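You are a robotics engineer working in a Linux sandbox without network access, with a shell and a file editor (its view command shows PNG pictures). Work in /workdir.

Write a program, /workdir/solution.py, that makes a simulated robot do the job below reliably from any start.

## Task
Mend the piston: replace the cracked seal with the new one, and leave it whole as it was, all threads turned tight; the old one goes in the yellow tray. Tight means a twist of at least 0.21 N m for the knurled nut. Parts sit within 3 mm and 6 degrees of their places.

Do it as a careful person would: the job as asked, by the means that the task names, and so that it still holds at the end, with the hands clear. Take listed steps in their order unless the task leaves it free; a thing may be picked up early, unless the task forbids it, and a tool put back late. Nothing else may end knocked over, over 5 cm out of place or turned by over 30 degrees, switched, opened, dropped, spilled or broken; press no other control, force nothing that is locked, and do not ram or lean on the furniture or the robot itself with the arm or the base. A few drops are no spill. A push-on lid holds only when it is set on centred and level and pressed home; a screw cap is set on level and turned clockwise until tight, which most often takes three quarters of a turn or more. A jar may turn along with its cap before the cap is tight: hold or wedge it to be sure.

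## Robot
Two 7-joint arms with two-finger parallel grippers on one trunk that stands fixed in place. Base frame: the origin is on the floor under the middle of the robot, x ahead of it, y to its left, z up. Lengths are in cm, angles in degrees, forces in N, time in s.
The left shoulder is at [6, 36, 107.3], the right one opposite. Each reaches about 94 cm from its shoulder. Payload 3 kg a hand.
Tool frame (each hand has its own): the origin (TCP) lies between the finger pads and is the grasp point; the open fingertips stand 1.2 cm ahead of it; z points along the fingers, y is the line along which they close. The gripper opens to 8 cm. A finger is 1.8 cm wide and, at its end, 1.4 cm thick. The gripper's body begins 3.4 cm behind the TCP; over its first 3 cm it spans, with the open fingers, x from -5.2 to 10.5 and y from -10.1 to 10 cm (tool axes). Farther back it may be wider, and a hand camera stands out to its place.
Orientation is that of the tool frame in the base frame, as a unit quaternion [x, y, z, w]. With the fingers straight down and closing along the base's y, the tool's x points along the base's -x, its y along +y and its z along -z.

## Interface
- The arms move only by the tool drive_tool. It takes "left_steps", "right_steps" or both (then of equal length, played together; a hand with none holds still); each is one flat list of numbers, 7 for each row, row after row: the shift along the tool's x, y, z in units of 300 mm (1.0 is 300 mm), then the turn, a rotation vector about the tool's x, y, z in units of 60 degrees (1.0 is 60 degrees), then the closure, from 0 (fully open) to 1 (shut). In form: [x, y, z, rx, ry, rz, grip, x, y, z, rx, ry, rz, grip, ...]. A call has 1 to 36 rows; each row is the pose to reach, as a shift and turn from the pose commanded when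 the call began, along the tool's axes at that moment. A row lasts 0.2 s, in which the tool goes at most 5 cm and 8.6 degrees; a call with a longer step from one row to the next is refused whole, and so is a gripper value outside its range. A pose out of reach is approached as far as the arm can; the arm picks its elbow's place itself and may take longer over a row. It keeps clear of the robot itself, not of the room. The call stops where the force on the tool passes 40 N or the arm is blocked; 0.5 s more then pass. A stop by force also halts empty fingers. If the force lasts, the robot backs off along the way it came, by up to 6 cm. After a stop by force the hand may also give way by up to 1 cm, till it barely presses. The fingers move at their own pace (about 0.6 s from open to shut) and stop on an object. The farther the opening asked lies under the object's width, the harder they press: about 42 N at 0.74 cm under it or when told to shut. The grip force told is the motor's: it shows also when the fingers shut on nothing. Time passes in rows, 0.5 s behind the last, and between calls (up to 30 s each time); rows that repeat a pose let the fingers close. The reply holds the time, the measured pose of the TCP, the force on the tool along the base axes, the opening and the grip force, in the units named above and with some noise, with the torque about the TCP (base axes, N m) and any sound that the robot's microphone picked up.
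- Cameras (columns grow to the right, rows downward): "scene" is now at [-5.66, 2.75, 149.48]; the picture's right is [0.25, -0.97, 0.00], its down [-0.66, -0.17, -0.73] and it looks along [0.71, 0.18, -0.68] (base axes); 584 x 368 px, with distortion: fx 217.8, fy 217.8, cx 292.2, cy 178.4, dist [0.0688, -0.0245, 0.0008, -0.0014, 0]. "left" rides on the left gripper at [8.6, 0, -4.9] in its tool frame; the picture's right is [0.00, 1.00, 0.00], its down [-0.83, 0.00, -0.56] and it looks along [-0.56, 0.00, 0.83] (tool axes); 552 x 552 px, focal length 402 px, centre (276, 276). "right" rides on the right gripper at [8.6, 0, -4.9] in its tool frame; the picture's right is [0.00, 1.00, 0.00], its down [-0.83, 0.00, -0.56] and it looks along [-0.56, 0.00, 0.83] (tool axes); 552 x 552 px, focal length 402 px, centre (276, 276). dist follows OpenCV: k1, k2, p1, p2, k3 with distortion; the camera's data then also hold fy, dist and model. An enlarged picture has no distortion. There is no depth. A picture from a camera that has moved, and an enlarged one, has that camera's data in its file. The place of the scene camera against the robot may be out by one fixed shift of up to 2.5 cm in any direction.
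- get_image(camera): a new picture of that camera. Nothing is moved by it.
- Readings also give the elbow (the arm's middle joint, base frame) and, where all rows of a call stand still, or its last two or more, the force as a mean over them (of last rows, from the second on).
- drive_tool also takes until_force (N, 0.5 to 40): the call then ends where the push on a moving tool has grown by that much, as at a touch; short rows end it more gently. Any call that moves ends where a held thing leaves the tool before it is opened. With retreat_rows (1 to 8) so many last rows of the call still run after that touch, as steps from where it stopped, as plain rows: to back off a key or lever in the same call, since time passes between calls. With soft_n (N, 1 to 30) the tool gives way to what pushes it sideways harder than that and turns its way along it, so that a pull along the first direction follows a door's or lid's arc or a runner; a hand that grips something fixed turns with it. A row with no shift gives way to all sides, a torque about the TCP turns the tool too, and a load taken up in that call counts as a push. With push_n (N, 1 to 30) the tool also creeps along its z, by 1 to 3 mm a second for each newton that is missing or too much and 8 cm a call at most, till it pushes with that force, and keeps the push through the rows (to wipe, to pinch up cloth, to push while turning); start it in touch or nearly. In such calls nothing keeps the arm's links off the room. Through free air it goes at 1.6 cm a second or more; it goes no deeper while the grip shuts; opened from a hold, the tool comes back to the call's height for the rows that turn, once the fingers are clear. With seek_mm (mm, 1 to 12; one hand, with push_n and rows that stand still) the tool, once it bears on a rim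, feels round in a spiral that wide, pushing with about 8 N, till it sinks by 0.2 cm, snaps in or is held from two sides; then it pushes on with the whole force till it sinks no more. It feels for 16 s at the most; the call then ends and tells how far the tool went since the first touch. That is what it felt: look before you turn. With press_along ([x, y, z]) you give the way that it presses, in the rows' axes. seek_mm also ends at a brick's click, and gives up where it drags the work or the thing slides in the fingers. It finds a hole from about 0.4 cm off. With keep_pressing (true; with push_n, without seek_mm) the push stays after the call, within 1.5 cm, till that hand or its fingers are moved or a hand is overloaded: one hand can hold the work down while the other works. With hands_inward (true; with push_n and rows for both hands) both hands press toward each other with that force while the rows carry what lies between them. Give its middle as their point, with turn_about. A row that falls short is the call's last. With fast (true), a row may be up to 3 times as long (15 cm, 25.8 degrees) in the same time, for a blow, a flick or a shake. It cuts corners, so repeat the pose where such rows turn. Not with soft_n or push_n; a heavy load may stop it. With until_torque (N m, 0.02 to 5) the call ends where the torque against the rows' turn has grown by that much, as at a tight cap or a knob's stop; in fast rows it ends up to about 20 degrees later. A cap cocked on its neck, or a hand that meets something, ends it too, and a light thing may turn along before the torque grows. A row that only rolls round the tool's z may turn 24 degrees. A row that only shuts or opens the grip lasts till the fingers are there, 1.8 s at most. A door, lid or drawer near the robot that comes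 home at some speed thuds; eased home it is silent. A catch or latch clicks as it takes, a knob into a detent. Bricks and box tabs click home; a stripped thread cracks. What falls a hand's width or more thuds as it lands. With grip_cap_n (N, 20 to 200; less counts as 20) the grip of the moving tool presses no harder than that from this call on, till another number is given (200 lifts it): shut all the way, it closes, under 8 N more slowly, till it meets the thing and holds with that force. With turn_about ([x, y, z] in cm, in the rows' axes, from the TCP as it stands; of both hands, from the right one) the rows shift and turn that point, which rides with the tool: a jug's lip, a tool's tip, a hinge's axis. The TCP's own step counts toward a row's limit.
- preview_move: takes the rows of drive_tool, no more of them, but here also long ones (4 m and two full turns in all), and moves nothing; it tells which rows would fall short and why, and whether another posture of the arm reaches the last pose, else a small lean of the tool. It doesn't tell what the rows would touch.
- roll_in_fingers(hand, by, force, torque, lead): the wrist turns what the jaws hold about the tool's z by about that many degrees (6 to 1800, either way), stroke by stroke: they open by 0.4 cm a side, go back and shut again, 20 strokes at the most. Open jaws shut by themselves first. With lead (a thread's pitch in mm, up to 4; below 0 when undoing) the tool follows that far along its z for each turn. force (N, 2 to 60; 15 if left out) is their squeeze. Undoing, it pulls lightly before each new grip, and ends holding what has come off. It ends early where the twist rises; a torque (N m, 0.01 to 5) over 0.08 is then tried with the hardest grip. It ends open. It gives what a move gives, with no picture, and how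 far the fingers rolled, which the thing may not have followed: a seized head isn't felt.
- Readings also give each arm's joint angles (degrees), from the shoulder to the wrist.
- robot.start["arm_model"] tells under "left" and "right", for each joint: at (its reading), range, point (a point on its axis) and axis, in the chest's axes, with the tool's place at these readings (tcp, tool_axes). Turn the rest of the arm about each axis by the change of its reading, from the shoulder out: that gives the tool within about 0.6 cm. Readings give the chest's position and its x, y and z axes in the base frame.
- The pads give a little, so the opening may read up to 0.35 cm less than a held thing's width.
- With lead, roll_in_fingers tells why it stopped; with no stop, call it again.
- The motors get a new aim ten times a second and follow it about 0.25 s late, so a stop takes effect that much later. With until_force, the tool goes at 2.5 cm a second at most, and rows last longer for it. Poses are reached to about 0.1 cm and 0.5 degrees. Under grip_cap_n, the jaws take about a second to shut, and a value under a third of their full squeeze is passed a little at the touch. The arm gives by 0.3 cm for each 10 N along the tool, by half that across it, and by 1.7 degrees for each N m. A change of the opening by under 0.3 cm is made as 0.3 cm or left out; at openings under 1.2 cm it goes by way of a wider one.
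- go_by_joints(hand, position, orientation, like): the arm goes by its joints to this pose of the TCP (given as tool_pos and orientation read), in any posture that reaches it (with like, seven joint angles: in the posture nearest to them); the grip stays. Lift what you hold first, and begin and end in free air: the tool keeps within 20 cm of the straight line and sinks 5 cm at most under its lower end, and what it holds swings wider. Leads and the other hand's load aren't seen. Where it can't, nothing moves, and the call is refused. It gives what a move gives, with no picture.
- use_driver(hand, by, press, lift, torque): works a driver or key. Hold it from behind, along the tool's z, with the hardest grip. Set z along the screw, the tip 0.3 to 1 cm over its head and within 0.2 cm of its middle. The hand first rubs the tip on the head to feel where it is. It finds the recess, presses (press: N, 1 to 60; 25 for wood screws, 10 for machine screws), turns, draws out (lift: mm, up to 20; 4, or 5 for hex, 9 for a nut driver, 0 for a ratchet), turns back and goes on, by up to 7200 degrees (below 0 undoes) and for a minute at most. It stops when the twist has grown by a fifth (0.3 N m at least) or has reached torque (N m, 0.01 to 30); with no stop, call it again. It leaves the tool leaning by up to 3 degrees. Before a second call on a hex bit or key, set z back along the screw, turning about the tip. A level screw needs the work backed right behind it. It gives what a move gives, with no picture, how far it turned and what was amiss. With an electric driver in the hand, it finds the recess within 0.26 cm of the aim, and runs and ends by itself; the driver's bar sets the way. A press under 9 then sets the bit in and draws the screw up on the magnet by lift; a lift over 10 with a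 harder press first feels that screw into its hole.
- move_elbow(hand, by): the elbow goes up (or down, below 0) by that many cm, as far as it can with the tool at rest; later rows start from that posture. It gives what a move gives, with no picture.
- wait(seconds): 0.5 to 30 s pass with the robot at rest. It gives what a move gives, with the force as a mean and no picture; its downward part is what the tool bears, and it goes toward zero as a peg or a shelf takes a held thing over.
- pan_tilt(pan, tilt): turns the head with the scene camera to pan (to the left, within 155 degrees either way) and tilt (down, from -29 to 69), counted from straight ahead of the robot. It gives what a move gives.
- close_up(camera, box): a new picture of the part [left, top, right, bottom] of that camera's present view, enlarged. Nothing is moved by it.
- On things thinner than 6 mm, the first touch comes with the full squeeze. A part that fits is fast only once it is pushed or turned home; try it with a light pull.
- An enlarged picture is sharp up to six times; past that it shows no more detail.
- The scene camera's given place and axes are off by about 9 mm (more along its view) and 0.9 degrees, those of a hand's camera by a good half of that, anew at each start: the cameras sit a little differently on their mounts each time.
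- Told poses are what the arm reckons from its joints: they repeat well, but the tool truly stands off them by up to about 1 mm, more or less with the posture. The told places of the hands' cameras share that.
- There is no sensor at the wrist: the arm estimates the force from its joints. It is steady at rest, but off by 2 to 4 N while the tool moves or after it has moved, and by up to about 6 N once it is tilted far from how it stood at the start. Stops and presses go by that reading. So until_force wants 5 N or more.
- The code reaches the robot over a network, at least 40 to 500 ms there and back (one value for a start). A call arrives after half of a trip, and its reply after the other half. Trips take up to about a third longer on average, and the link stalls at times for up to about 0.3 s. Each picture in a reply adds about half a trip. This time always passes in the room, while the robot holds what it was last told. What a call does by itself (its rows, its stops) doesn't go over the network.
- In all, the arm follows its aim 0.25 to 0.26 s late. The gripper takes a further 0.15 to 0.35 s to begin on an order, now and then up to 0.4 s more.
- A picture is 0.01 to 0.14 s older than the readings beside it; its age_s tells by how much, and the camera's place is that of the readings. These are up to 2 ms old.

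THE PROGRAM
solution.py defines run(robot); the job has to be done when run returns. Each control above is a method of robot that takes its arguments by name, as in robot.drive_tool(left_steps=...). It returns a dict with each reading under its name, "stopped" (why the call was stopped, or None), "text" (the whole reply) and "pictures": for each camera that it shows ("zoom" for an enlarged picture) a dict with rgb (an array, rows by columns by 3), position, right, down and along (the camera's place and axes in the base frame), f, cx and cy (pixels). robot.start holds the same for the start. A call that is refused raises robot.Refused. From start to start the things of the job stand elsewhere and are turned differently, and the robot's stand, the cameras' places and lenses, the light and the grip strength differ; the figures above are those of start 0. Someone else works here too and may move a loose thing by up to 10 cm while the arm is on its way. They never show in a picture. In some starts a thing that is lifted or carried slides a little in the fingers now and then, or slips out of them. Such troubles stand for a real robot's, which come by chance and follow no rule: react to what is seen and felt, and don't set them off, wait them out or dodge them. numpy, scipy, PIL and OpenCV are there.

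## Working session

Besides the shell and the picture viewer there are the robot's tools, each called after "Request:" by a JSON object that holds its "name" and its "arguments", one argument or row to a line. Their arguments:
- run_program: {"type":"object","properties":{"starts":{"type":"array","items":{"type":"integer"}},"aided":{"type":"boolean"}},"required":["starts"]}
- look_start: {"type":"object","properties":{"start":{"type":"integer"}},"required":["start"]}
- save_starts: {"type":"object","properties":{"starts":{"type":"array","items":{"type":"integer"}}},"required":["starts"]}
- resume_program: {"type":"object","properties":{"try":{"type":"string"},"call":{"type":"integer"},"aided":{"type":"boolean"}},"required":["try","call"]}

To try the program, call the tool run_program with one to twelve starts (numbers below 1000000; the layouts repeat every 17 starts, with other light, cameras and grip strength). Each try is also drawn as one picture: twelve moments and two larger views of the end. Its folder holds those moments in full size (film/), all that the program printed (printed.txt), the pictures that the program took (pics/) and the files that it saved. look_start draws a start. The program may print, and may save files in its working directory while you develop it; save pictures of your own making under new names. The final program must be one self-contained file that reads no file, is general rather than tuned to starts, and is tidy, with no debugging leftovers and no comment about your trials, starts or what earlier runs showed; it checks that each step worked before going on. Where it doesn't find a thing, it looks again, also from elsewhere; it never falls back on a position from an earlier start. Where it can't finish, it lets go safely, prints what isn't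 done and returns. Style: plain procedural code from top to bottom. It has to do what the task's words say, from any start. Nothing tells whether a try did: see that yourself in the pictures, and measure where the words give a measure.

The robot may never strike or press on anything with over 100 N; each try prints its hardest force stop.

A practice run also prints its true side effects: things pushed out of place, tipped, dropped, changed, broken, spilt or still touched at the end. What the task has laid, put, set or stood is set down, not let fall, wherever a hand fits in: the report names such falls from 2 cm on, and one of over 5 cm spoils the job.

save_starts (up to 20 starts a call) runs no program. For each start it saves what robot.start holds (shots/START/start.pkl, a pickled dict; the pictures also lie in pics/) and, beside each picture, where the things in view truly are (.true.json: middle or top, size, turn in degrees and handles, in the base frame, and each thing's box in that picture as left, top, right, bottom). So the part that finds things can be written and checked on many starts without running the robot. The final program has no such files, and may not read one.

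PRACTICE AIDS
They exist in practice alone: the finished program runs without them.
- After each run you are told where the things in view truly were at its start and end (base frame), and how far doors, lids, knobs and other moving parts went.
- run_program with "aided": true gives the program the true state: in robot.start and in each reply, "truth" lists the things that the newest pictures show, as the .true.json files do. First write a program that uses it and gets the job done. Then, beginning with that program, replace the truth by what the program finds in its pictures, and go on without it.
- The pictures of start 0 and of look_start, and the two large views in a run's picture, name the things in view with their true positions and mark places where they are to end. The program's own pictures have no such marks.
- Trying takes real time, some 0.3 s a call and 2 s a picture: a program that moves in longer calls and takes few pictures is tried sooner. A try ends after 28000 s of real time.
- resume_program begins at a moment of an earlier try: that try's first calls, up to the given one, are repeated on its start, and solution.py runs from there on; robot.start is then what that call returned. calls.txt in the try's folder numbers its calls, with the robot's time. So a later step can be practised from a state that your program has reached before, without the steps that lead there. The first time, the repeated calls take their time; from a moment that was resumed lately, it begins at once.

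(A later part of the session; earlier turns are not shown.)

Request:
{"name": "run_program", "arguments": {
  "starts": [6,14,15,10,12,16,20,34,35,53,71,89],
  "aided": true
}}

```text
start 6: the program ran to its end; ended at 446 s after 318 calls; force stops 0; side effects: none; picture: runs/015_start6/film.png
truly, at the start (base frame, cm): new seal middle [67.4, 13.9, 74.5], turned -179.0 degrees; brass crown disc middle [75.3, 23.7, 83.1], turned -45.0 degrees; knurled nut middle [75.3, 23.7, 84.4], turned -45.0 degrees; cracked seal middle [75.3, 23.7, 82.1], turned -45.0 degrees; tray top [83.2, 8.7, 74.4], turned -42.0 degrees; walnut tamper grip middle [53.0, 37.5, 75.8], turned -45.0 degrees; blue levelling collar middle [59.3, 42.3, 74.5], turned -45.0 degrees; brass pommel middle [50.1, 31.7, 74.9], turned -45.0 degrees; tamping disc middle [65.2, 48.6, 77.7], turned -45.0 degrees; red towel middle [37.5, 63.4, 76.2], its own corners [[34.0, 59.0, 74.3], [45.9, 56.8, 75.3], [45.7, 61.9, 74.3], [27.9, 70.1, 74.3]], 22% lying open; door middle [47.5, -54.6, 99.9], turned to 0.0 degrees (shut 0.0, open 100.0)
truly, at the end (base frame, cm): new seal middle [75.4, 23.7, 82.1], turned -179.0 degrees; brass crown disc middle [75.4, 23.7, 83.1], turned -45.0 degrees; knurled nut middle [75.3, 23.7, 84.4], turned -117.0 degrees; cracked seal middle [83.3, 8.7, 74.9], turned -44.0 degrees; tray top [83.2, 8.7, 74.4], turned -42.0 degrees; walnut tamper grip middle [53.0, 37.5, 75.8], turned -45.0 degrees; brass pommel middle [50.1, 31.7, 74.9], turned -45.0 degrees; door middle [47.5, -54.6, 99.9], turned to 0.0 degrees (shut 0.0, open 100.0); blue levelling collar middle [59.3, 42.3, 74.5], turned -45.0 degrees; tamping disc middle [65.2, 48.6, 77.7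], turned -45.0 degrees; leaflet middle [92.4, 33.4, 87.3], turned -31.0 degrees; yellow tray middle [83.2, 8.7, 75.1], turned -42.0 degrees
truly, parts that move: door turns from 0 (shut) to 100 (open) degrees: 0 at the start, 0 to 0 on the way, 0 at the end
Done: the piston has its new seal and is tight; the old seal is in the tray.

start 14: the program ran to its end; ended at 443 s after 316 calls; force stops 0; side effects: none; picture: runs/015_start14/film.png
truly, at the start (base frame, cm): new seal middle [66.2, 22.6, 74.5], turned 161.0 degrees; brass crown disc middle [75.3, 23.7, 83.1], turned -45.0 degrees; knurled nut middle [75.3, 23.7, 84.4], turned -45.0 degrees; cracked seal middle [75.3, 23.7, 82.1], turned -45.0 degrees; tray top [84.1, 14.2, 74.4], turned 31.0 degrees; walnut tamper grip middle [53.0, 37.5, 75.8], turned -45.0 degrees; brass pommel middle [50.1, 31.7, 74.9], turned -45.0 degrees; blue levelling collar middle [59.3, 42.3, 74.5], turned -45.0 degrees; tamping disc middle [65.2, 48.6, 77.7], turned -45.0 degrees
truly, at the end (base frame, cm): new seal middle [75.4, 23.7, 82.1], turned 161.0 degrees; brass crown disc middle [75.3, 23.7, 83.1], turned -43.0 degrees; knurled nut middle [75.3, 23.7, 84.4], turned -56.0 degrees; cracked seal middle [84.2, 14.1, 74.9], turned -44.0 degrees; tray top [84.2, 14.1, 74.4], turned 31.0 degrees; walnut tamper grip middle [53.0, 37.5, 75.8], turned -45.0 degrees; brass pommel middle [50.1, 31.7, 74.9], turned -45.0 degrees; door middle [47.5, -54.6, 99.9], turned to 0.0 degrees (shut 0.0, open 100.0); blue levelling collar middle [59.3, 42.3, 74.5], turned -45.0 degrees; tamping disc middle [65.2, 48.6, 77.7], turned -45.0 degrees; yellow tray middle [84.2, 14.1, 75.1], turned 31.0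 degrees; leaflet middle [96.7, 37.9, 87.3], turned -32.0 degrees
truly, parts that move: door turns from 0 (shut) to 100 (open) degrees: 0 at the start, 0 to 0 on the way, 0 at the end
Done: the piston has its new seal and is tight; the old seal is in the tray.

start 15: the program ran to its end; ended at 607 s after 329 calls; force stops 0; side effects: none; picture: runs/015_start15/film.png
truly, at the start (base frame, cm): new seal middle [68.0, 20.1, 74.5], turned 132.0 degrees; brass crown disc middle [75.3, 23.7, 83.1], turned -45.0 degrees; knurled nut middle [75.3, 23.7, 84.4], turned -45.0 degrees; cracked seal middle [75.3, 23.7, 82.1], turned -45.0 degrees; tray top [84.0, 6.2, 74.4], turned -60.0 degrees; walnut tamper grip middle [53.0, 37.5, 75.8], turned -45.0 degrees; brass pommel middle [50.1, 31.7, 74.9], turned -45.0 degrees; blue levelling collar middle [59.3, 42.3, 74.5], turned -45.0 degrees; tamping disc middle [65.2, 48.6, 77.7], turned -45.0 degrees; door middle [47.5, -54.6, 99.9], turned to 0.0 degrees (shut 0.0, open 100.0); yellow tray middle [84.0, 6.2, 75.1], turned -60.0 degrees
truly, at the end (base frame, cm): new seal middle [75.3, 23.6, 82.1], turned 130.0 degrees; brass crown disc middle [75.3, 23.6, 83.1], turned -43.0 degrees; knurled nut middle [75.3, 23.7, 84.4], turned -78.0 degrees; cracked seal middle [84.2, 6.0, 74.9], turned -57.0 degrees; tray top [84.1, 6.2, 74.4], turned -59.0 degrees; walnut tamper grip middle [53.0, 37.5, 75.8], turned -45.0 degrees; brass pommel middle [50.1, 31.7, 74.9], turned -45.0 degrees; door middle [47.5, -54.6, 99.9], turned to 0.0 degrees (shut 0.0, open 100.0); blue levelling collar middle [59.3, 42.3, 74.5], turned -45.0 degrees; tamping disc middle [65.2, 48.6, 77.7], turned -45.0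 degrees; yellow tray middle [84.1, 6.2, 75.1], turned -59.0 degrees; leaflet middle [100.0, 39.2, 87.3], turned -34.0 degrees
truly, parts that move: door turns from 0 (shut) to 100 (open) degrees: 0 at the start, 0 to 0 on the way, 0 at the end
Done: the piston has its new seal and is tight; the old seal is in the tray.

start 10: the program ran to its end; ended at 457 s after 324 calls; force stops 0; side effects: none; picture: runs/015_start10/film.png
truly, at the start (base frame, cm): new seal middle [59.0, -19.4, 74.5], turned 169.0 degrees; brass crown disc middle [70.0, -21.5, 83.1], turned -90.0 degrees; knurled nut middle [70.0, -21.5, 84.4], turned -90.0 degrees; cracked seal middle [70.0, -21.5, 82.1], turned -90.0 degrees; tray top [72.5, -32.3, 74.4], turned -87.0 degrees; walnut tamper grip middle [64.0, 4.0, 75.8], turned -90.0 degrees; brass pommel middle [57.8, 2.0, 74.9], turned -90.0 degrees; blue levelling collar middle [71.8, 3.0, 74.5], turned -90.0 degrees; tamping disc middle [80.5, 3.3, 77.7], turned -90.0 degrees
truly, at the end (base frame, cm): new seal middle [70.0, -21.5, 82.1], turned 167.0 degrees; brass crown disc middle [70.0, -21.4, 83.1], turned -91.0 degrees; knurled nut middle [70.0, -21.5, 84.4], turned 105.0 degrees; cracked seal middle [72.5, -32.3, 74.9], turned -90.0 degrees; tray top [72.5, -32.3, 74.4], turned -87.0 degrees; yellow tray middle [72.5, -32.3, 75.1], turned -87.0 degrees; brass pommel middle [57.8, 2.0, 74.9], turned -90.0 degrees; walnut tamper grip middle [64.0, 4.0, 75.8], turned -90.0 degrees; blue levelling collar middle [71.8, 3.0, 74.5], turned -90.0 degrees; leaflet middle [98.2, -18.8, 87.3], turned -89.0 degrees; tamping disc middle [80.5, 3.3, 77.7], turned -90.0 degrees
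Done: the piston has its new seal and is tight; the old seal is in the tray.

start 12: the program ran to its end; ended at 510 s after 325 calls; force stops 0; side effects: none; picture: runs/015_start12/film.png
truly, at the start (base frame, cm): new seal middle [64.0, 20.6, 74.5], turned -50.0 degrees; brass crown disc middle [68.2, 30.7, 83.1], turned -45.0 degrees; knurled nut middle [68.2, 30.7, 84.4], turned -45.0 degrees; cracked seal middle [68.2, 30.7, 82.1], turned -45.0 degrees; tray top [81.0, 16.0, 74.4], turned -45.0 degrees; walnut tamper grip middle [46.0, 44.5, 75.8], turned -45.0 degrees; blue levelling collar middle [52.2, 49.3, 74.5], turned -45.0 degrees; brass pommel middle [43.0, 38.7, 74.9], turned -45.0 degrees; tamping disc middle [58.1, 55.7, 77.7], turned -45.0 degrees; red towel middle [30.5, 70.4, 76.2], its own corners [[26.9, 66.0, 74.3], [38.8, 63.9, 75.3], [38.6, 69.0, 74.3], [20.8, 77.1, 74.3]], 22% lying open
truly, at the end (base frame, cm): new seal middle [68.3, 30.8, 82.1], turned -50.0 degrees; brass crown disc middle [68.3, 30.8, 83.1], turned -45.0 degrees; knurled nut middle [68.2, 30.7, 84.4], turned -127.0 degrees; cracked seal middle [81.1, 16.2, 74.9], turned -66.0 degrees; tray top [81.1, 16.1, 74.4], turned -45.0 degrees; door middle [40.4, -47.5, 99.9], turned to 0.0 degrees (shut 0.0, open 100.0); walnut tamper grip middle [46.0, 44.5, 75.8], turned -45.0 degrees; brass pommel middle [43.0, 38.7, 74.9], turned -45.0 degrees; blue levelling collar middle [52.2, 49.3, 74.5], turned -45.0 degrees; tamping disc middle [58.1, 55.7, 77.7], turned -45.0 degrees; yellow tray middle [81.1, 16.1, 75.1], turned -45.0 degrees; leaflet middle [86.0, 52.1, 87.3], turned -41.0 degrees
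truly, parts that move: door turns from 0 (shut) to 100 (open) degrees: 0 at the start, 0 to 0 on the way, 0 at the end
Done: the piston has its new seal and is tight; the old seal is in the tray.

start 16: the program ran to its end; ended at 713 s after 420 calls; force stops 0; side effects: none; picture: runs/015_start16/film.png
truly, at the start (base frame, cm): new seal middle [63.2, 21.4, 74.5], turned -81.0 degrees; brass crown disc middle [68.2, 30.8, 83.1], turned -45.0 degrees; knurled nut middle [68.2, 30.8, 84.4], turned -45.0 degrees; cracked seal middle [68.2, 30.8, 82.1], turned -45.0 degrees; tray top [78.1, 14.6, 74.4], turned -47.0 degrees; walnut tamper grip middle [46.0, 44.5, 75.8], turned -45.0 degrees; brass pommel middle [43.0, 38.7, 74.9], turned -45.0 degrees; blue levelling collar middle [52.2, 49.4, 74.5], turned -45.0 degrees; tamping disc middle [58.1, 55.7, 77.7], turned -45.0 degrees
truly, at the end (base frame, cm): new seal middle [68.2, 30.8, 82.1], turned -78.0 degrees; brass crown disc middle [68.3, 30.7, 83.1], turned -32.0 degrees; knurled nut middle [68.2, 30.8, 84.4], turned -141.0 degrees; cracked seal middle [78.3, 14.5, 74.9], turned -45.0 degrees; tray top [78.2, 14.8, 74.4], turned -47.0 degrees; door middle [40.4, -47.5, 99.9], turned to 0.0 degrees (shut 0.0, open 100.0); walnut tamper grip middle [46.0, 44.5, 75.8], turned -45.0 degrees; brass pommel middle [43.0, 38.7, 74.9], turned -45.0 degrees; blue levelling collar middle [52.2, 49.4, 74.5], turned -45.0 degrees; tamping disc middle [58.1, 55.7, 77.7], turned -45.0 degrees; yellow tray middle [78.2, 14.8, 75.1], turned -47.0 degrees; leaflet middle [89.5, 41.4, 87.3], turned -40.0 degrees
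truly, parts that move: door turns from 0 (shut) to 100 (open) degrees: 0 at the start, 0 to 0 on the way, 0 at the end
Done: the piston has its new seal and is tight; the old seal is in the tray.

start 20: the program ran to its end; ended at 493 s after 324 calls; force stops 0; side effects: none; picture: runs/015_start20/film.png
truly, at the start (base frame, cm): new seal middle [63.5, -15.9, 74.5], turned 161.0 degrees; brass crown disc middle [70.0, -21.5, 83.1], turned -90.0 degrees; knurled nut middle [70.0, -21.5, 84.4], turned -90.0 degrees; cracked seal middle [70.0, -21.5, 82.1], turned -90.0 degrees; tray top [61.7, -30.4, 74.4], turned -118.0 degrees; brass pommel middle [57.8, 2.0, 74.9], turned -90.0 degrees; walnut tamper grip middle [64.0, 4.0, 75.8], turned -90.0 degrees; yellow tray middle [61.7, -30.4, 75.1], turned -118.0 degrees
truly, at the end (base frame, cm): new seal middle [70.0, -21.5, 82.1], turned 161.0 degrees; brass crown disc middle [70.0, -21.6, 83.1], turned -93.0 degrees; knurled nut middle [70.0, -21.5, 84.4], turned -103.0 degrees; cracked seal middle [61.8, -30.5, 74.9], turned -92.0 degrees; tray top [61.8, -30.5, 74.4], turned -118.0 degrees; yellow tray middle [61.8, -30.5, 75.1], turned -118.0 degrees; brass pommel middle [57.8, 2.0, 74.9], turned -90.0 degrees; walnut tamper grip middle [64.0, 4.0, 75.8], turned -90.0 degrees; blue levelling collar middle [71.8, 3.0, 74.5], turned -90.0 degrees; leaflet middle [95.9, -24.7, 87.3], turned -110.0 degrees; tamping disc middle [80.5, 3.3, 77.7], turned -90.0 degrees
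Done: the piston has its new seal and is tight; the old seal is in the tray.

start 34: the program ran to its end; ended at 455 s after 323 calls; force stops 0; side effects: none; picture: runs/015_start34/film.png
truly, at the start (base frame, cm): new seal middle [64.6, 20.1, 74.5], turned -66.0 degrees; brass crown disc middle [68.2, 30.7, 83.1], turned -45.0 degrees; knurled nut middle [68.2, 30.7, 84.4], turned -45.0 degrees; cracked seal middle [68.2, 30.7, 82.1], turned -45.0 degrees; tray top [76.7, 15.4, 74.4], turned -37.0 degrees; walnut tamper grip middle [46.0, 44.5, 75.8], turned -45.0 degrees; brass pommel middle [43.0, 38.7, 74.9], turned -45.0 degrees; blue levelling collar middle [52.2, 49.3, 74.5], turned -45.0 degrees; tamping disc middle [58.1, 55.7, 77.7], turned -45.0 degrees
truly, at the end (base frame, cm): new seal middle [68.3, 30.7, 82.1], turned -66.0 degrees; brass crown disc middle [68.3, 30.7, 83.1], turned -48.0 degrees; knurled nut middle [68.2, 30.7, 84.4], turned -125.0 degrees; cracked seal middle [77.0, 15.4, 74.9], turned -45.0 degrees; tray top [76.7, 15.4, 74.4], turned -37.0 degrees; door middle [40.4, -47.5, 99.9], turned to 0.0 degrees (shut 0.0, open 100.0); walnut tamper grip middle [46.0, 44.5, 75.8], turned -45.0 degrees; brass pommel middle [43.0, 38.7, 74.9], turned -45.0 degrees; blue levelling collar middle [52.2, 49.3, 74.5], turned -45.0 degrees; leaflet middle [85.6, 38.5, 87.3], turned -46.0 degrees; tamping disc middle [58.1, 55.7, 77.7], turned -45.0 degrees; yellow tray middle [76.7, 15.4, 75.1], turned -37.0 degrees
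truly, parts that move: door turns from 0 (shut) to 100 (open) degrees: 0 at the start, 0 to 0 on the way, 0 at the end
Done: the piston has its new seal and is tight; the old seal is in the tray.

start 35: the program ran to its end; ended at 581 s after 336 calls; force stops 0; side effects: none; picture: runs/015_start35/film.png
truly, at the start (base frame, cm): new seal middle [69.1, -13.8, 74.5], turned 26.0 degrees; brass crown disc middle [70.0, -26.5, 83.1], turned -90.0 degrees; knurled nut middle [70.0, -26.5, 84.4], turned -90.0 degrees; cracked seal middle [70.0, -26.5, 82.1], turned -90.0 degrees; tray top [76.0, -36.9, 74.4], turned -77.0 degrees; brass pommel middle [57.8, -3.0, 74.9], turned -90.0 degrees; walnut tamper grip middle [64.0, -1.0, 75.8], turned -90.0 degrees; yellow tray middle [76.0, -36.9, 75.1], turned -77.0 degrees
truly, at the end (base frame, cm): new seal middle [70.0, -26.5, 82.1], turned 27.0 degrees; brass crown disc middle [70.0, -26.5, 83.1], turned -97.0 degrees; knurled nut middle [70.0, -26.5, 84.4], turned 151.0 degrees; cracked seal middle [75.9, -37.0, 74.9], turned -101.0 degrees; tray top [76.1, -36.9, 74.4], turned -77.0 degrees; yellow tray middle [76.1, -36.9, 75.1], turned -77.0 degrees; brass pommel middle [57.8, -3.0, 74.9], turned -90.0 degrees; walnut tamper grip middle [64.0, -1.0, 75.8], turned -90.0 degrees; blue levelling collar middle [71.8, -2.0, 74.5], turned -90.0 degrees; leaflet middle [96.1, -32.2, 87.3], turned -86.0 degrees; tamping disc middle [80.5, -1.7, 77.7], turned -90.0 degrees
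Done: the piston has its new seal and is tight; the old seal is in the tray.

start 53: the program ran to its end; ended at 590 s after 395 calls; force stops 1, the hardest at 40 N; side effects: none; picture: runs/015_start53/film.png
truly, at the start (base frame, cm): new seal middle [66.5, 16.2, 74.5], turned -137.0 degrees; brass crown disc middle [75.3, 23.7, 83.1], turned -45.0 degrees; knurled nut middle [75.3, 23.7, 84.4], turned -45.0 degrees; cracked seal middle [75.3, 23.7, 82.1], turned -45.0 degrees; tray top [67.4, 35.0, 74.4], turned 124.0 degrees; walnut tamper grip middle [53.0, 37.5, 75.8], turned -45.0 degrees; brass pommel middle [50.1, 31.7, 74.9], turned -45.0 degrees; blue levelling collar middle [59.3, 42.3, 74.5], turned -45.0 degrees; yellow tray middle [67.4, 35.0, 75.1], turned 124.0 degrees
truly, at the end (base frame, cm): new seal middle [75.3, 23.6, 82.1], turned -138.0 degrees; brass crown disc middle [75.4, 23.7, 83.1], turned -45.0 degrees; knurled nut middle [75.3, 23.7, 84.4], turned -42.0 degrees; cracked seal middle [67.7, 35.0, 74.9], turned -45.0 degrees; tray top [67.6, 35.2, 74.4], turned 124.0 degrees; yellow tray middle [67.6, 35.2, 75.1], turned 124.0 degrees; walnut tamper grip middle [53.0, 37.5, 75.8], turned -45.0 degrees; brass pommel middle [50.1, 31.7, 74.9], turned -45.0 degrees; door middle [47.5, -54.6, 99.9], turned to 0.0 degrees (shut 0.0, open 100.0); blue levelling collar middle [59.3, 42.3, 74.5], turned -45.0 degrees; tamping disc middle [65.2, 48.6, 77.7], turned -45.0 degrees; leaflet middle [96.1, 40.2, 87.3], turned -39.0 degrees
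truly, parts that move: door turns from 0 (shut) to 100 (open) degrees: 0 at the start, 0 to 0 on the way, 0 at the end
Done: the piston has its new seal and is tight; the old seal is in the tray.

start 71: the program ran to its end; ended at 295 s after 164 calls; force stops 0; side effects: none; picture: runs/015_start71/film.png
truly, at the start (base frame, cm): new seal middle [63.5, -15.9, 74.5], turned 161.0 degrees; brass crown disc middle [70.0, -21.5, 83.1], turned -90.0 degrees; knurled nut middle [70.0, -21.5, 84.4], turned -90.0 degrees; cracked seal middle [70.0, -21.5, 82.1], turned -90.0 degrees; tray top [61.7, -30.4, 74.4], turned -118.0 degrees; walnut tamper grip middle [64.0, 4.0, 75.8], turned -90.0 degrees; brass pommel middle [57.8, 2.0, 74.9], turned -90.0 degrees; blue levelling collar middle [71.8, 3.0, 74.5], turned -90.0 degrees; tamping disc middle [80.5, 3.3, 77.7], turned -90.0 degrees; red towel middle [71.3, 33.3, 76.2], its own corners [[65.7, 32.7, 74.3], [72.6, 22.7, 75.3], [76.1, 26.5, 74.3], [69.2, 44.8, 74.3]], 22% lying open; yellow tray middle [61.7, -30.4, 75.1], turned -118.0 degrees
truly, at the end (base frame, cm): new seal middle [63.5, -15.9, 74.5], turned 161.0 degrees; brass crown disc middle [70.0, -21.5, 83.1], turned -90.0 degrees; knurled nut middle [74.8, -12.1, 74.8], turned -81.0 degrees; cracked seal middle [70.0, -21.5, 82.1], turned -90.0 degrees; tray top [61.7, -30.4, 74.4], turned -118.0 degrees; yellow tray middle [61.7, -30.4, 75.1], turned -118.0 degrees; brass pommel middle [57.8, 2.0, 74.9], turned -90.0 degrees; walnut tamper grip middle [64.0, 4.0, 75.8], turned -90.0 degrees
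Stopped: there is no free spot for the crown disc. Not done: take off the crown disc; lay the old seal in the tray; fit the new seal; refit the crown disc; refit and tighten the nut.

start 89: the program ran to its end; ended at 570 s after 328 calls; force stops 0; side effects: none; picture: runs/015_start89/film.png
truly, at the start (base frame, cm): new seal middle [81.5, 16.9, 74.5], turned -119.0 degrees; brass crown disc middle [71.8, 27.2, 83.1], turned -45.0 degrees; knurled nut middle [71.8, 27.2, 84.4], turned -45.0 degrees; cracked seal middle [71.8, 27.2, 82.1], turned -45.0 degrees; tray top [66.3, 36.9, 74.4], turned 101.0 degrees; walnut tamper grip middle [49.5, 41.0, 75.8], turned -45.0 degrees; brass pommel middle [46.5, 35.2, 74.9], turned -45.0 degrees; blue levelling collar middle [55.7, 45.8, 74.5], turned -45.0 degrees; tamping disc middle [61.7, 52.2, 77.7], turned -45.0 degrees; yellow tray middle [66.3, 36.9, 75.1], turned 101.0 degrees; red towel middle [34.0, 66.9, 76.2], its own corners [[30.4, 62.5, 74.3], [42.3, 60.3, 75.3], [42.1, 65.5, 74.3], [24.3, 73.6, 74.3]], 22% lying open; door middle [44.0, -51.1, 99.9], turned to 0.0 degrees (shut 0.0, open 100.0)
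truly, at the end (base frame, cm): new seal middle [71.8, 27.2, 82.1], turned -120.0 degrees; brass crown disc middle [71.8, 27.3, 83.1], turned -48.0 degrees; knurled nut middle [71.8, 27.2, 84.4], turned -97.0 degrees; cracked seal middle [66.3, 36.7, 74.9], turned -46.0 degrees; tray top [66.3, 36.9, 74.4], turned 101.0 degrees; door middle [44.0, -51.1, 99.9], turned to 0.0 degrees (shut 0.0, open 100.0); yellow tray middle [66.3, 36.9, 75.1], turned 101.0 degrees; walnut tamper grip middle [49.5, 41.0, 75.8], turned -45.0 degrees; brass pommel middle [46.5, 35.2, 74.9], turned -45.0 degrees; blue levelling collar middle [55.7, 45.8, 74.5], turned -45.0 degrees; tamping disc middle [61.7, 52.2, 77.7], turned -45.0 degrees; leaflet middle [90.8, 45.4, 87.3], turned -45.0 degrees
truly, parts that move: door turns from 0 (shut) to 100 (open) degrees: 0 at the start, 0 to 0 on the way, 0 at the end
Done: the piston has its new seal and is tight; the old seal is in the tray.
```

```bash
cd /workdir; cat > dev/log.sh <<'E'
#!/bin/bash
# log.sh run start from to
grep -v 'force on the tool changed\|squared' runs/$1_start$2/out.txt | cut -c1-${5:-190} | awk -v a=$3 -v b=$4 '$1>=a && $1<=b'
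E
cat > dev/trace.sh <<'E'
#!/bin/bash
awk -v a=$3 -v b=$4 '$1>=a && $1<=b' runs/$1_start$2/trace.txt | sed -e 's/el \[[^F]*F/F/' | cut -c1-150
E
chmod +x dev/*.sh; grep -H 'NOT HELD\|sought\|free False' runs/015_start*/out.txt | cut -c10-150; grep -H '    @' runs/015_start*/out.txt | grep -v 'force on the tool changed\|torque grew\|left the tool' | cut -c10-250;  grep -H ' tighten [-0-9]' runs/015_start*/out.txt | cut -c10-250; grep -H 'tray plan' runs/015_start*/out.txt | awk -F: '!s[$1]++' | cut -c10-120; grep -c survey runs/015_start*/out.txt | cut -c10- | tr '\n' ' '; dev/log.sh 015 71 170 300
```

```text
start15/out.txt: 250.7 NOT HELD crown disc 3.23 0.1
start15/out.txt: 254.0 NOT HELD crown disc 3.23 0.1
start16/out.txt: 297.1 NOT HELD new seal 3.53 0.1
start16/out.txt: 400.6 sought crown disc [68.27 30.74 84.5 ] 0.422 
start16/out.txt: 452.7 NOT HELD crown disc 3.22 0.0
start34/out.txt: 262.8 sought new seal [68.32 30.69 83.04] -0.092 
start53/out.txt: 294.7 NOT HELD new seal 3.65 0.1
start53/out.txt: 400.5 NOT HELD nut 1.98 0.0
start16/out.txt: 400.6     @ [68.27 30.74 84.5 ] F [-1.8, 0.3, 2.3] Tz -0.04 w 3.85 33.1 ['the left tool went since the first touch: [0.08, -0.01, -0.02]', 'stopped in row 3 (left hand): it sank and bears again, or is held from two sides'] {
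start34/out.txt: 262.8     @ [68.32 30.69 83.04] F [0.2, -0.8, 2.1] Tz 0.23 w 4.3 40.6 ['the left tool went since the first touch: [-0.06, -0.03, -0.79]', 'stopped in row 3 (left hand): it sank and bears again, or is held from two sides'] {'
start53/out.txt: 289.7     @ [67.72 22.9  75.62] F [-1.1, -0.4, -0.5] Tz 0.06 w 3.37 5.4 ['stopped in row 1 (left hand): the force on the tool passed its limit at 40 N (the readings are from after the stop)'] {'new': ([67.6, 22.9, 74.5], -13
start10/out.txt: 451.4 tighten 0.08 [0.45 0.32 0.33 0.55] 0.413 {'bra': ([70.0, -21.4, 83.1], -91.0, 0), 'knu': ([70.0, -21.5, 84.4], 105.0, 0)}
start12/out.txt: 502.6 tighten -0.158 [ 0.31  0.3   0.38  0.36  0.14  0.13 -0.02 -0.18  0.09  0.05  0.31  0.47  0.34  0.43] 0.385 {'knu': ([68.2, 30.7, 84.4], -127.0, 0)}
start14/out.txt: 437.2 tighten -0.2 [0.19 0.25 0.24 0.21 0.19 0.13 0.06 0.14 0.1  0.41 0.42 0.61] 0.385 {'knu': ([75.3, 23.7, 84.4], -56.0, 0)}
start15/out.txt: 598.0 tighten -0.02 [0.32 0.23 0.18 0.48 0.47] 0.34 {'knu': ([75.3, 23.7, 84.4], -78.0, 0)}
start16/out.txt: 704.6 tighten -0.012 [0.4  0.41 0.6 ] 0.354 {'knu': ([68.2, 30.8, 84.4], -141.0, 0)}
start20/out.txt: 486.4 tighten -0.135 [0.08 0.15 0.12 0.14 0.1  0.12 0.2  0.32 0.21 0.32 0.42 0.35 0.43] 0.38 {'knu': ([70.0, -21.5, 84.4], -103.0, 0)}
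start34/out.txt: 449.0 tighten -0.083 [0.3  0.38 0.31 0.31 0.27 0.18 0.25 0.19 0.11 0.1  0.57 0.52 0.66] 0.465 {'knu': ([68.2, 30.7, 84.4], -125.0, 0)}
start35/out.txt: 572.8 tighten 0.028 [0.13 0.07 0.07 0.12 0.32 0.4  0.42 0.53] 0.42 {'knu': ([70.0, -26.5, 84.4], 151.0, 0)}
start53/out.txt: 582.9 tighten 0.013 [0.18 0.15 0.04 0.18 0.28 0.37 0.24 0.35 0.38 0.44] 0.35 {'knu': ([75.3, 23.7, 84.4], -42.0, 0)}
start6/out.txt: 439.6 tighten 0.075 [ 0.07 -0.04 -0.04  0.12  0.29  0.54  0.48] 0.355 {'knu': ([75.3, 23.7, 84.4], -117.0, 0)}
start89/out.txt: 561.1 tighten 0.128 [ 0.36  0.41  0.3   0.21  0.13  0.15  0.04  0.06  0.04 -0.11 -0.15 -0.06  0.21  0.48  0.59  0.6 ] 0.473 {'new': ([71.8, 27.2, 82.1], -120.0, 0), 'knu': ([71.8, 27.2, 84.4], -97.0, 0)}
start10/out.txt: 201.5 tray plan [ 72.45 -32.48  74.43] 0 room 1.685 (60, 0)
start12/out.txt: 220.8 tray plan [81.03 15.96 74.42] 45 room 1.729 (-20, 9)
start14/out.txt: 194.7 tray plan [84.32 14.12 74.42] 120 room 0.388 (4, 17)
start15/out.txt: 260.9 tray plan [84.06  6.19 74.43] 30 room 0.542 (-161, 24)
start16/out.txt: 235.3 tray plan [78.22 14.49 74.44] 45 room 1.807 (-12, 0)
start20/out.txt: 216.3 tray plan [ 61.65 -30.57  74.43] 150 room 1.791 (33, 0)
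start34/out.txt: 201.8 tray plan [77.05 15.24 74.53] 55 room 1.872 (-2, 0)
start35/out.txt: 243.9 tray plan [ 75.98 -37.    74.43] 15 room 0.789 (-30, 0)
start53/out.txt: 211.0 tray plan [67.58 34.92 74.38] 35 room 1.891 (-20, 0)
start6/out.txt: 198.3 tray plan [83.31  8.74 74.31] 50 room 1.475 (-20, 17)
start89/out.txt: 246.9 tray plan [66.26 36.91 74.34] 10 room 1.835 (-42, 0)
start10/out.txt:1 start12/out.txt:1 start14/out.txt:1 start15/out.txt:1 start16/out.txt:3 start20/out.txt:1 start34/out.txt:1 start35/out.txt:2 start53/out.txt:4 start6/out.txt:1 start71/out.txt:4 start89/out.txt:1  171.6 unscrew 8 [ 70.02 -21.58  85.84] [31.09, -36.21, 128.2] -89.1 {'knu': ([70.0, -21.5, 85.0], -102.0, 0)}
 183.3 unscrew 9 [ 70.05 -21.57  85.91] [31.12, -36.11, 128.2] -88.9 {'knu': ([70.0, -21.5, 85.1], 99.0, 0)}
 195.0 unscrew 10 [ 70.06 -21.51  85.9 ] [31.21, -36.2, 128.09] -89.5 {'knu': ([70.0, -21.5, 85.2], -66.0, 0)}
 198.6 drawn off nut [ 70.06 -21.39  88.26] 2.84 29.9 {'knu': ([70.0, -21.3, 87.6], -67.0, 0)}
 198.6 spot [ 74.82 -12.09  74.06] 5.45 1.306 86.406
 200.9 free True
 211.4 set down nut [ 74.8  -12.1   75.53] -0.076 
 215.5   fit 11 nut [ 74.91 -12.01  74.27] off [0.09 0.07 0.22] lean 1.375 q 0.562 
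 215.5 == take off the crown disc
 221.7   fit 12 crown disc [ 70.04 -21.48  82.67] off [-0.01 -0.04 -0.48] lean 0.219 q 0.746 
 221.7 spot [ 69.5  -10.95  74.06] 4.292 0.62 38.768
 245.7 survey [ 70.05 -21.44  81.66] 2077 304 
 267.7 survey [ 72.98 -11.88  81.66] 2144 447 
 290.2 survey [ 67.12 -31.    81.66] 1923 250 
 295.2 END 
```

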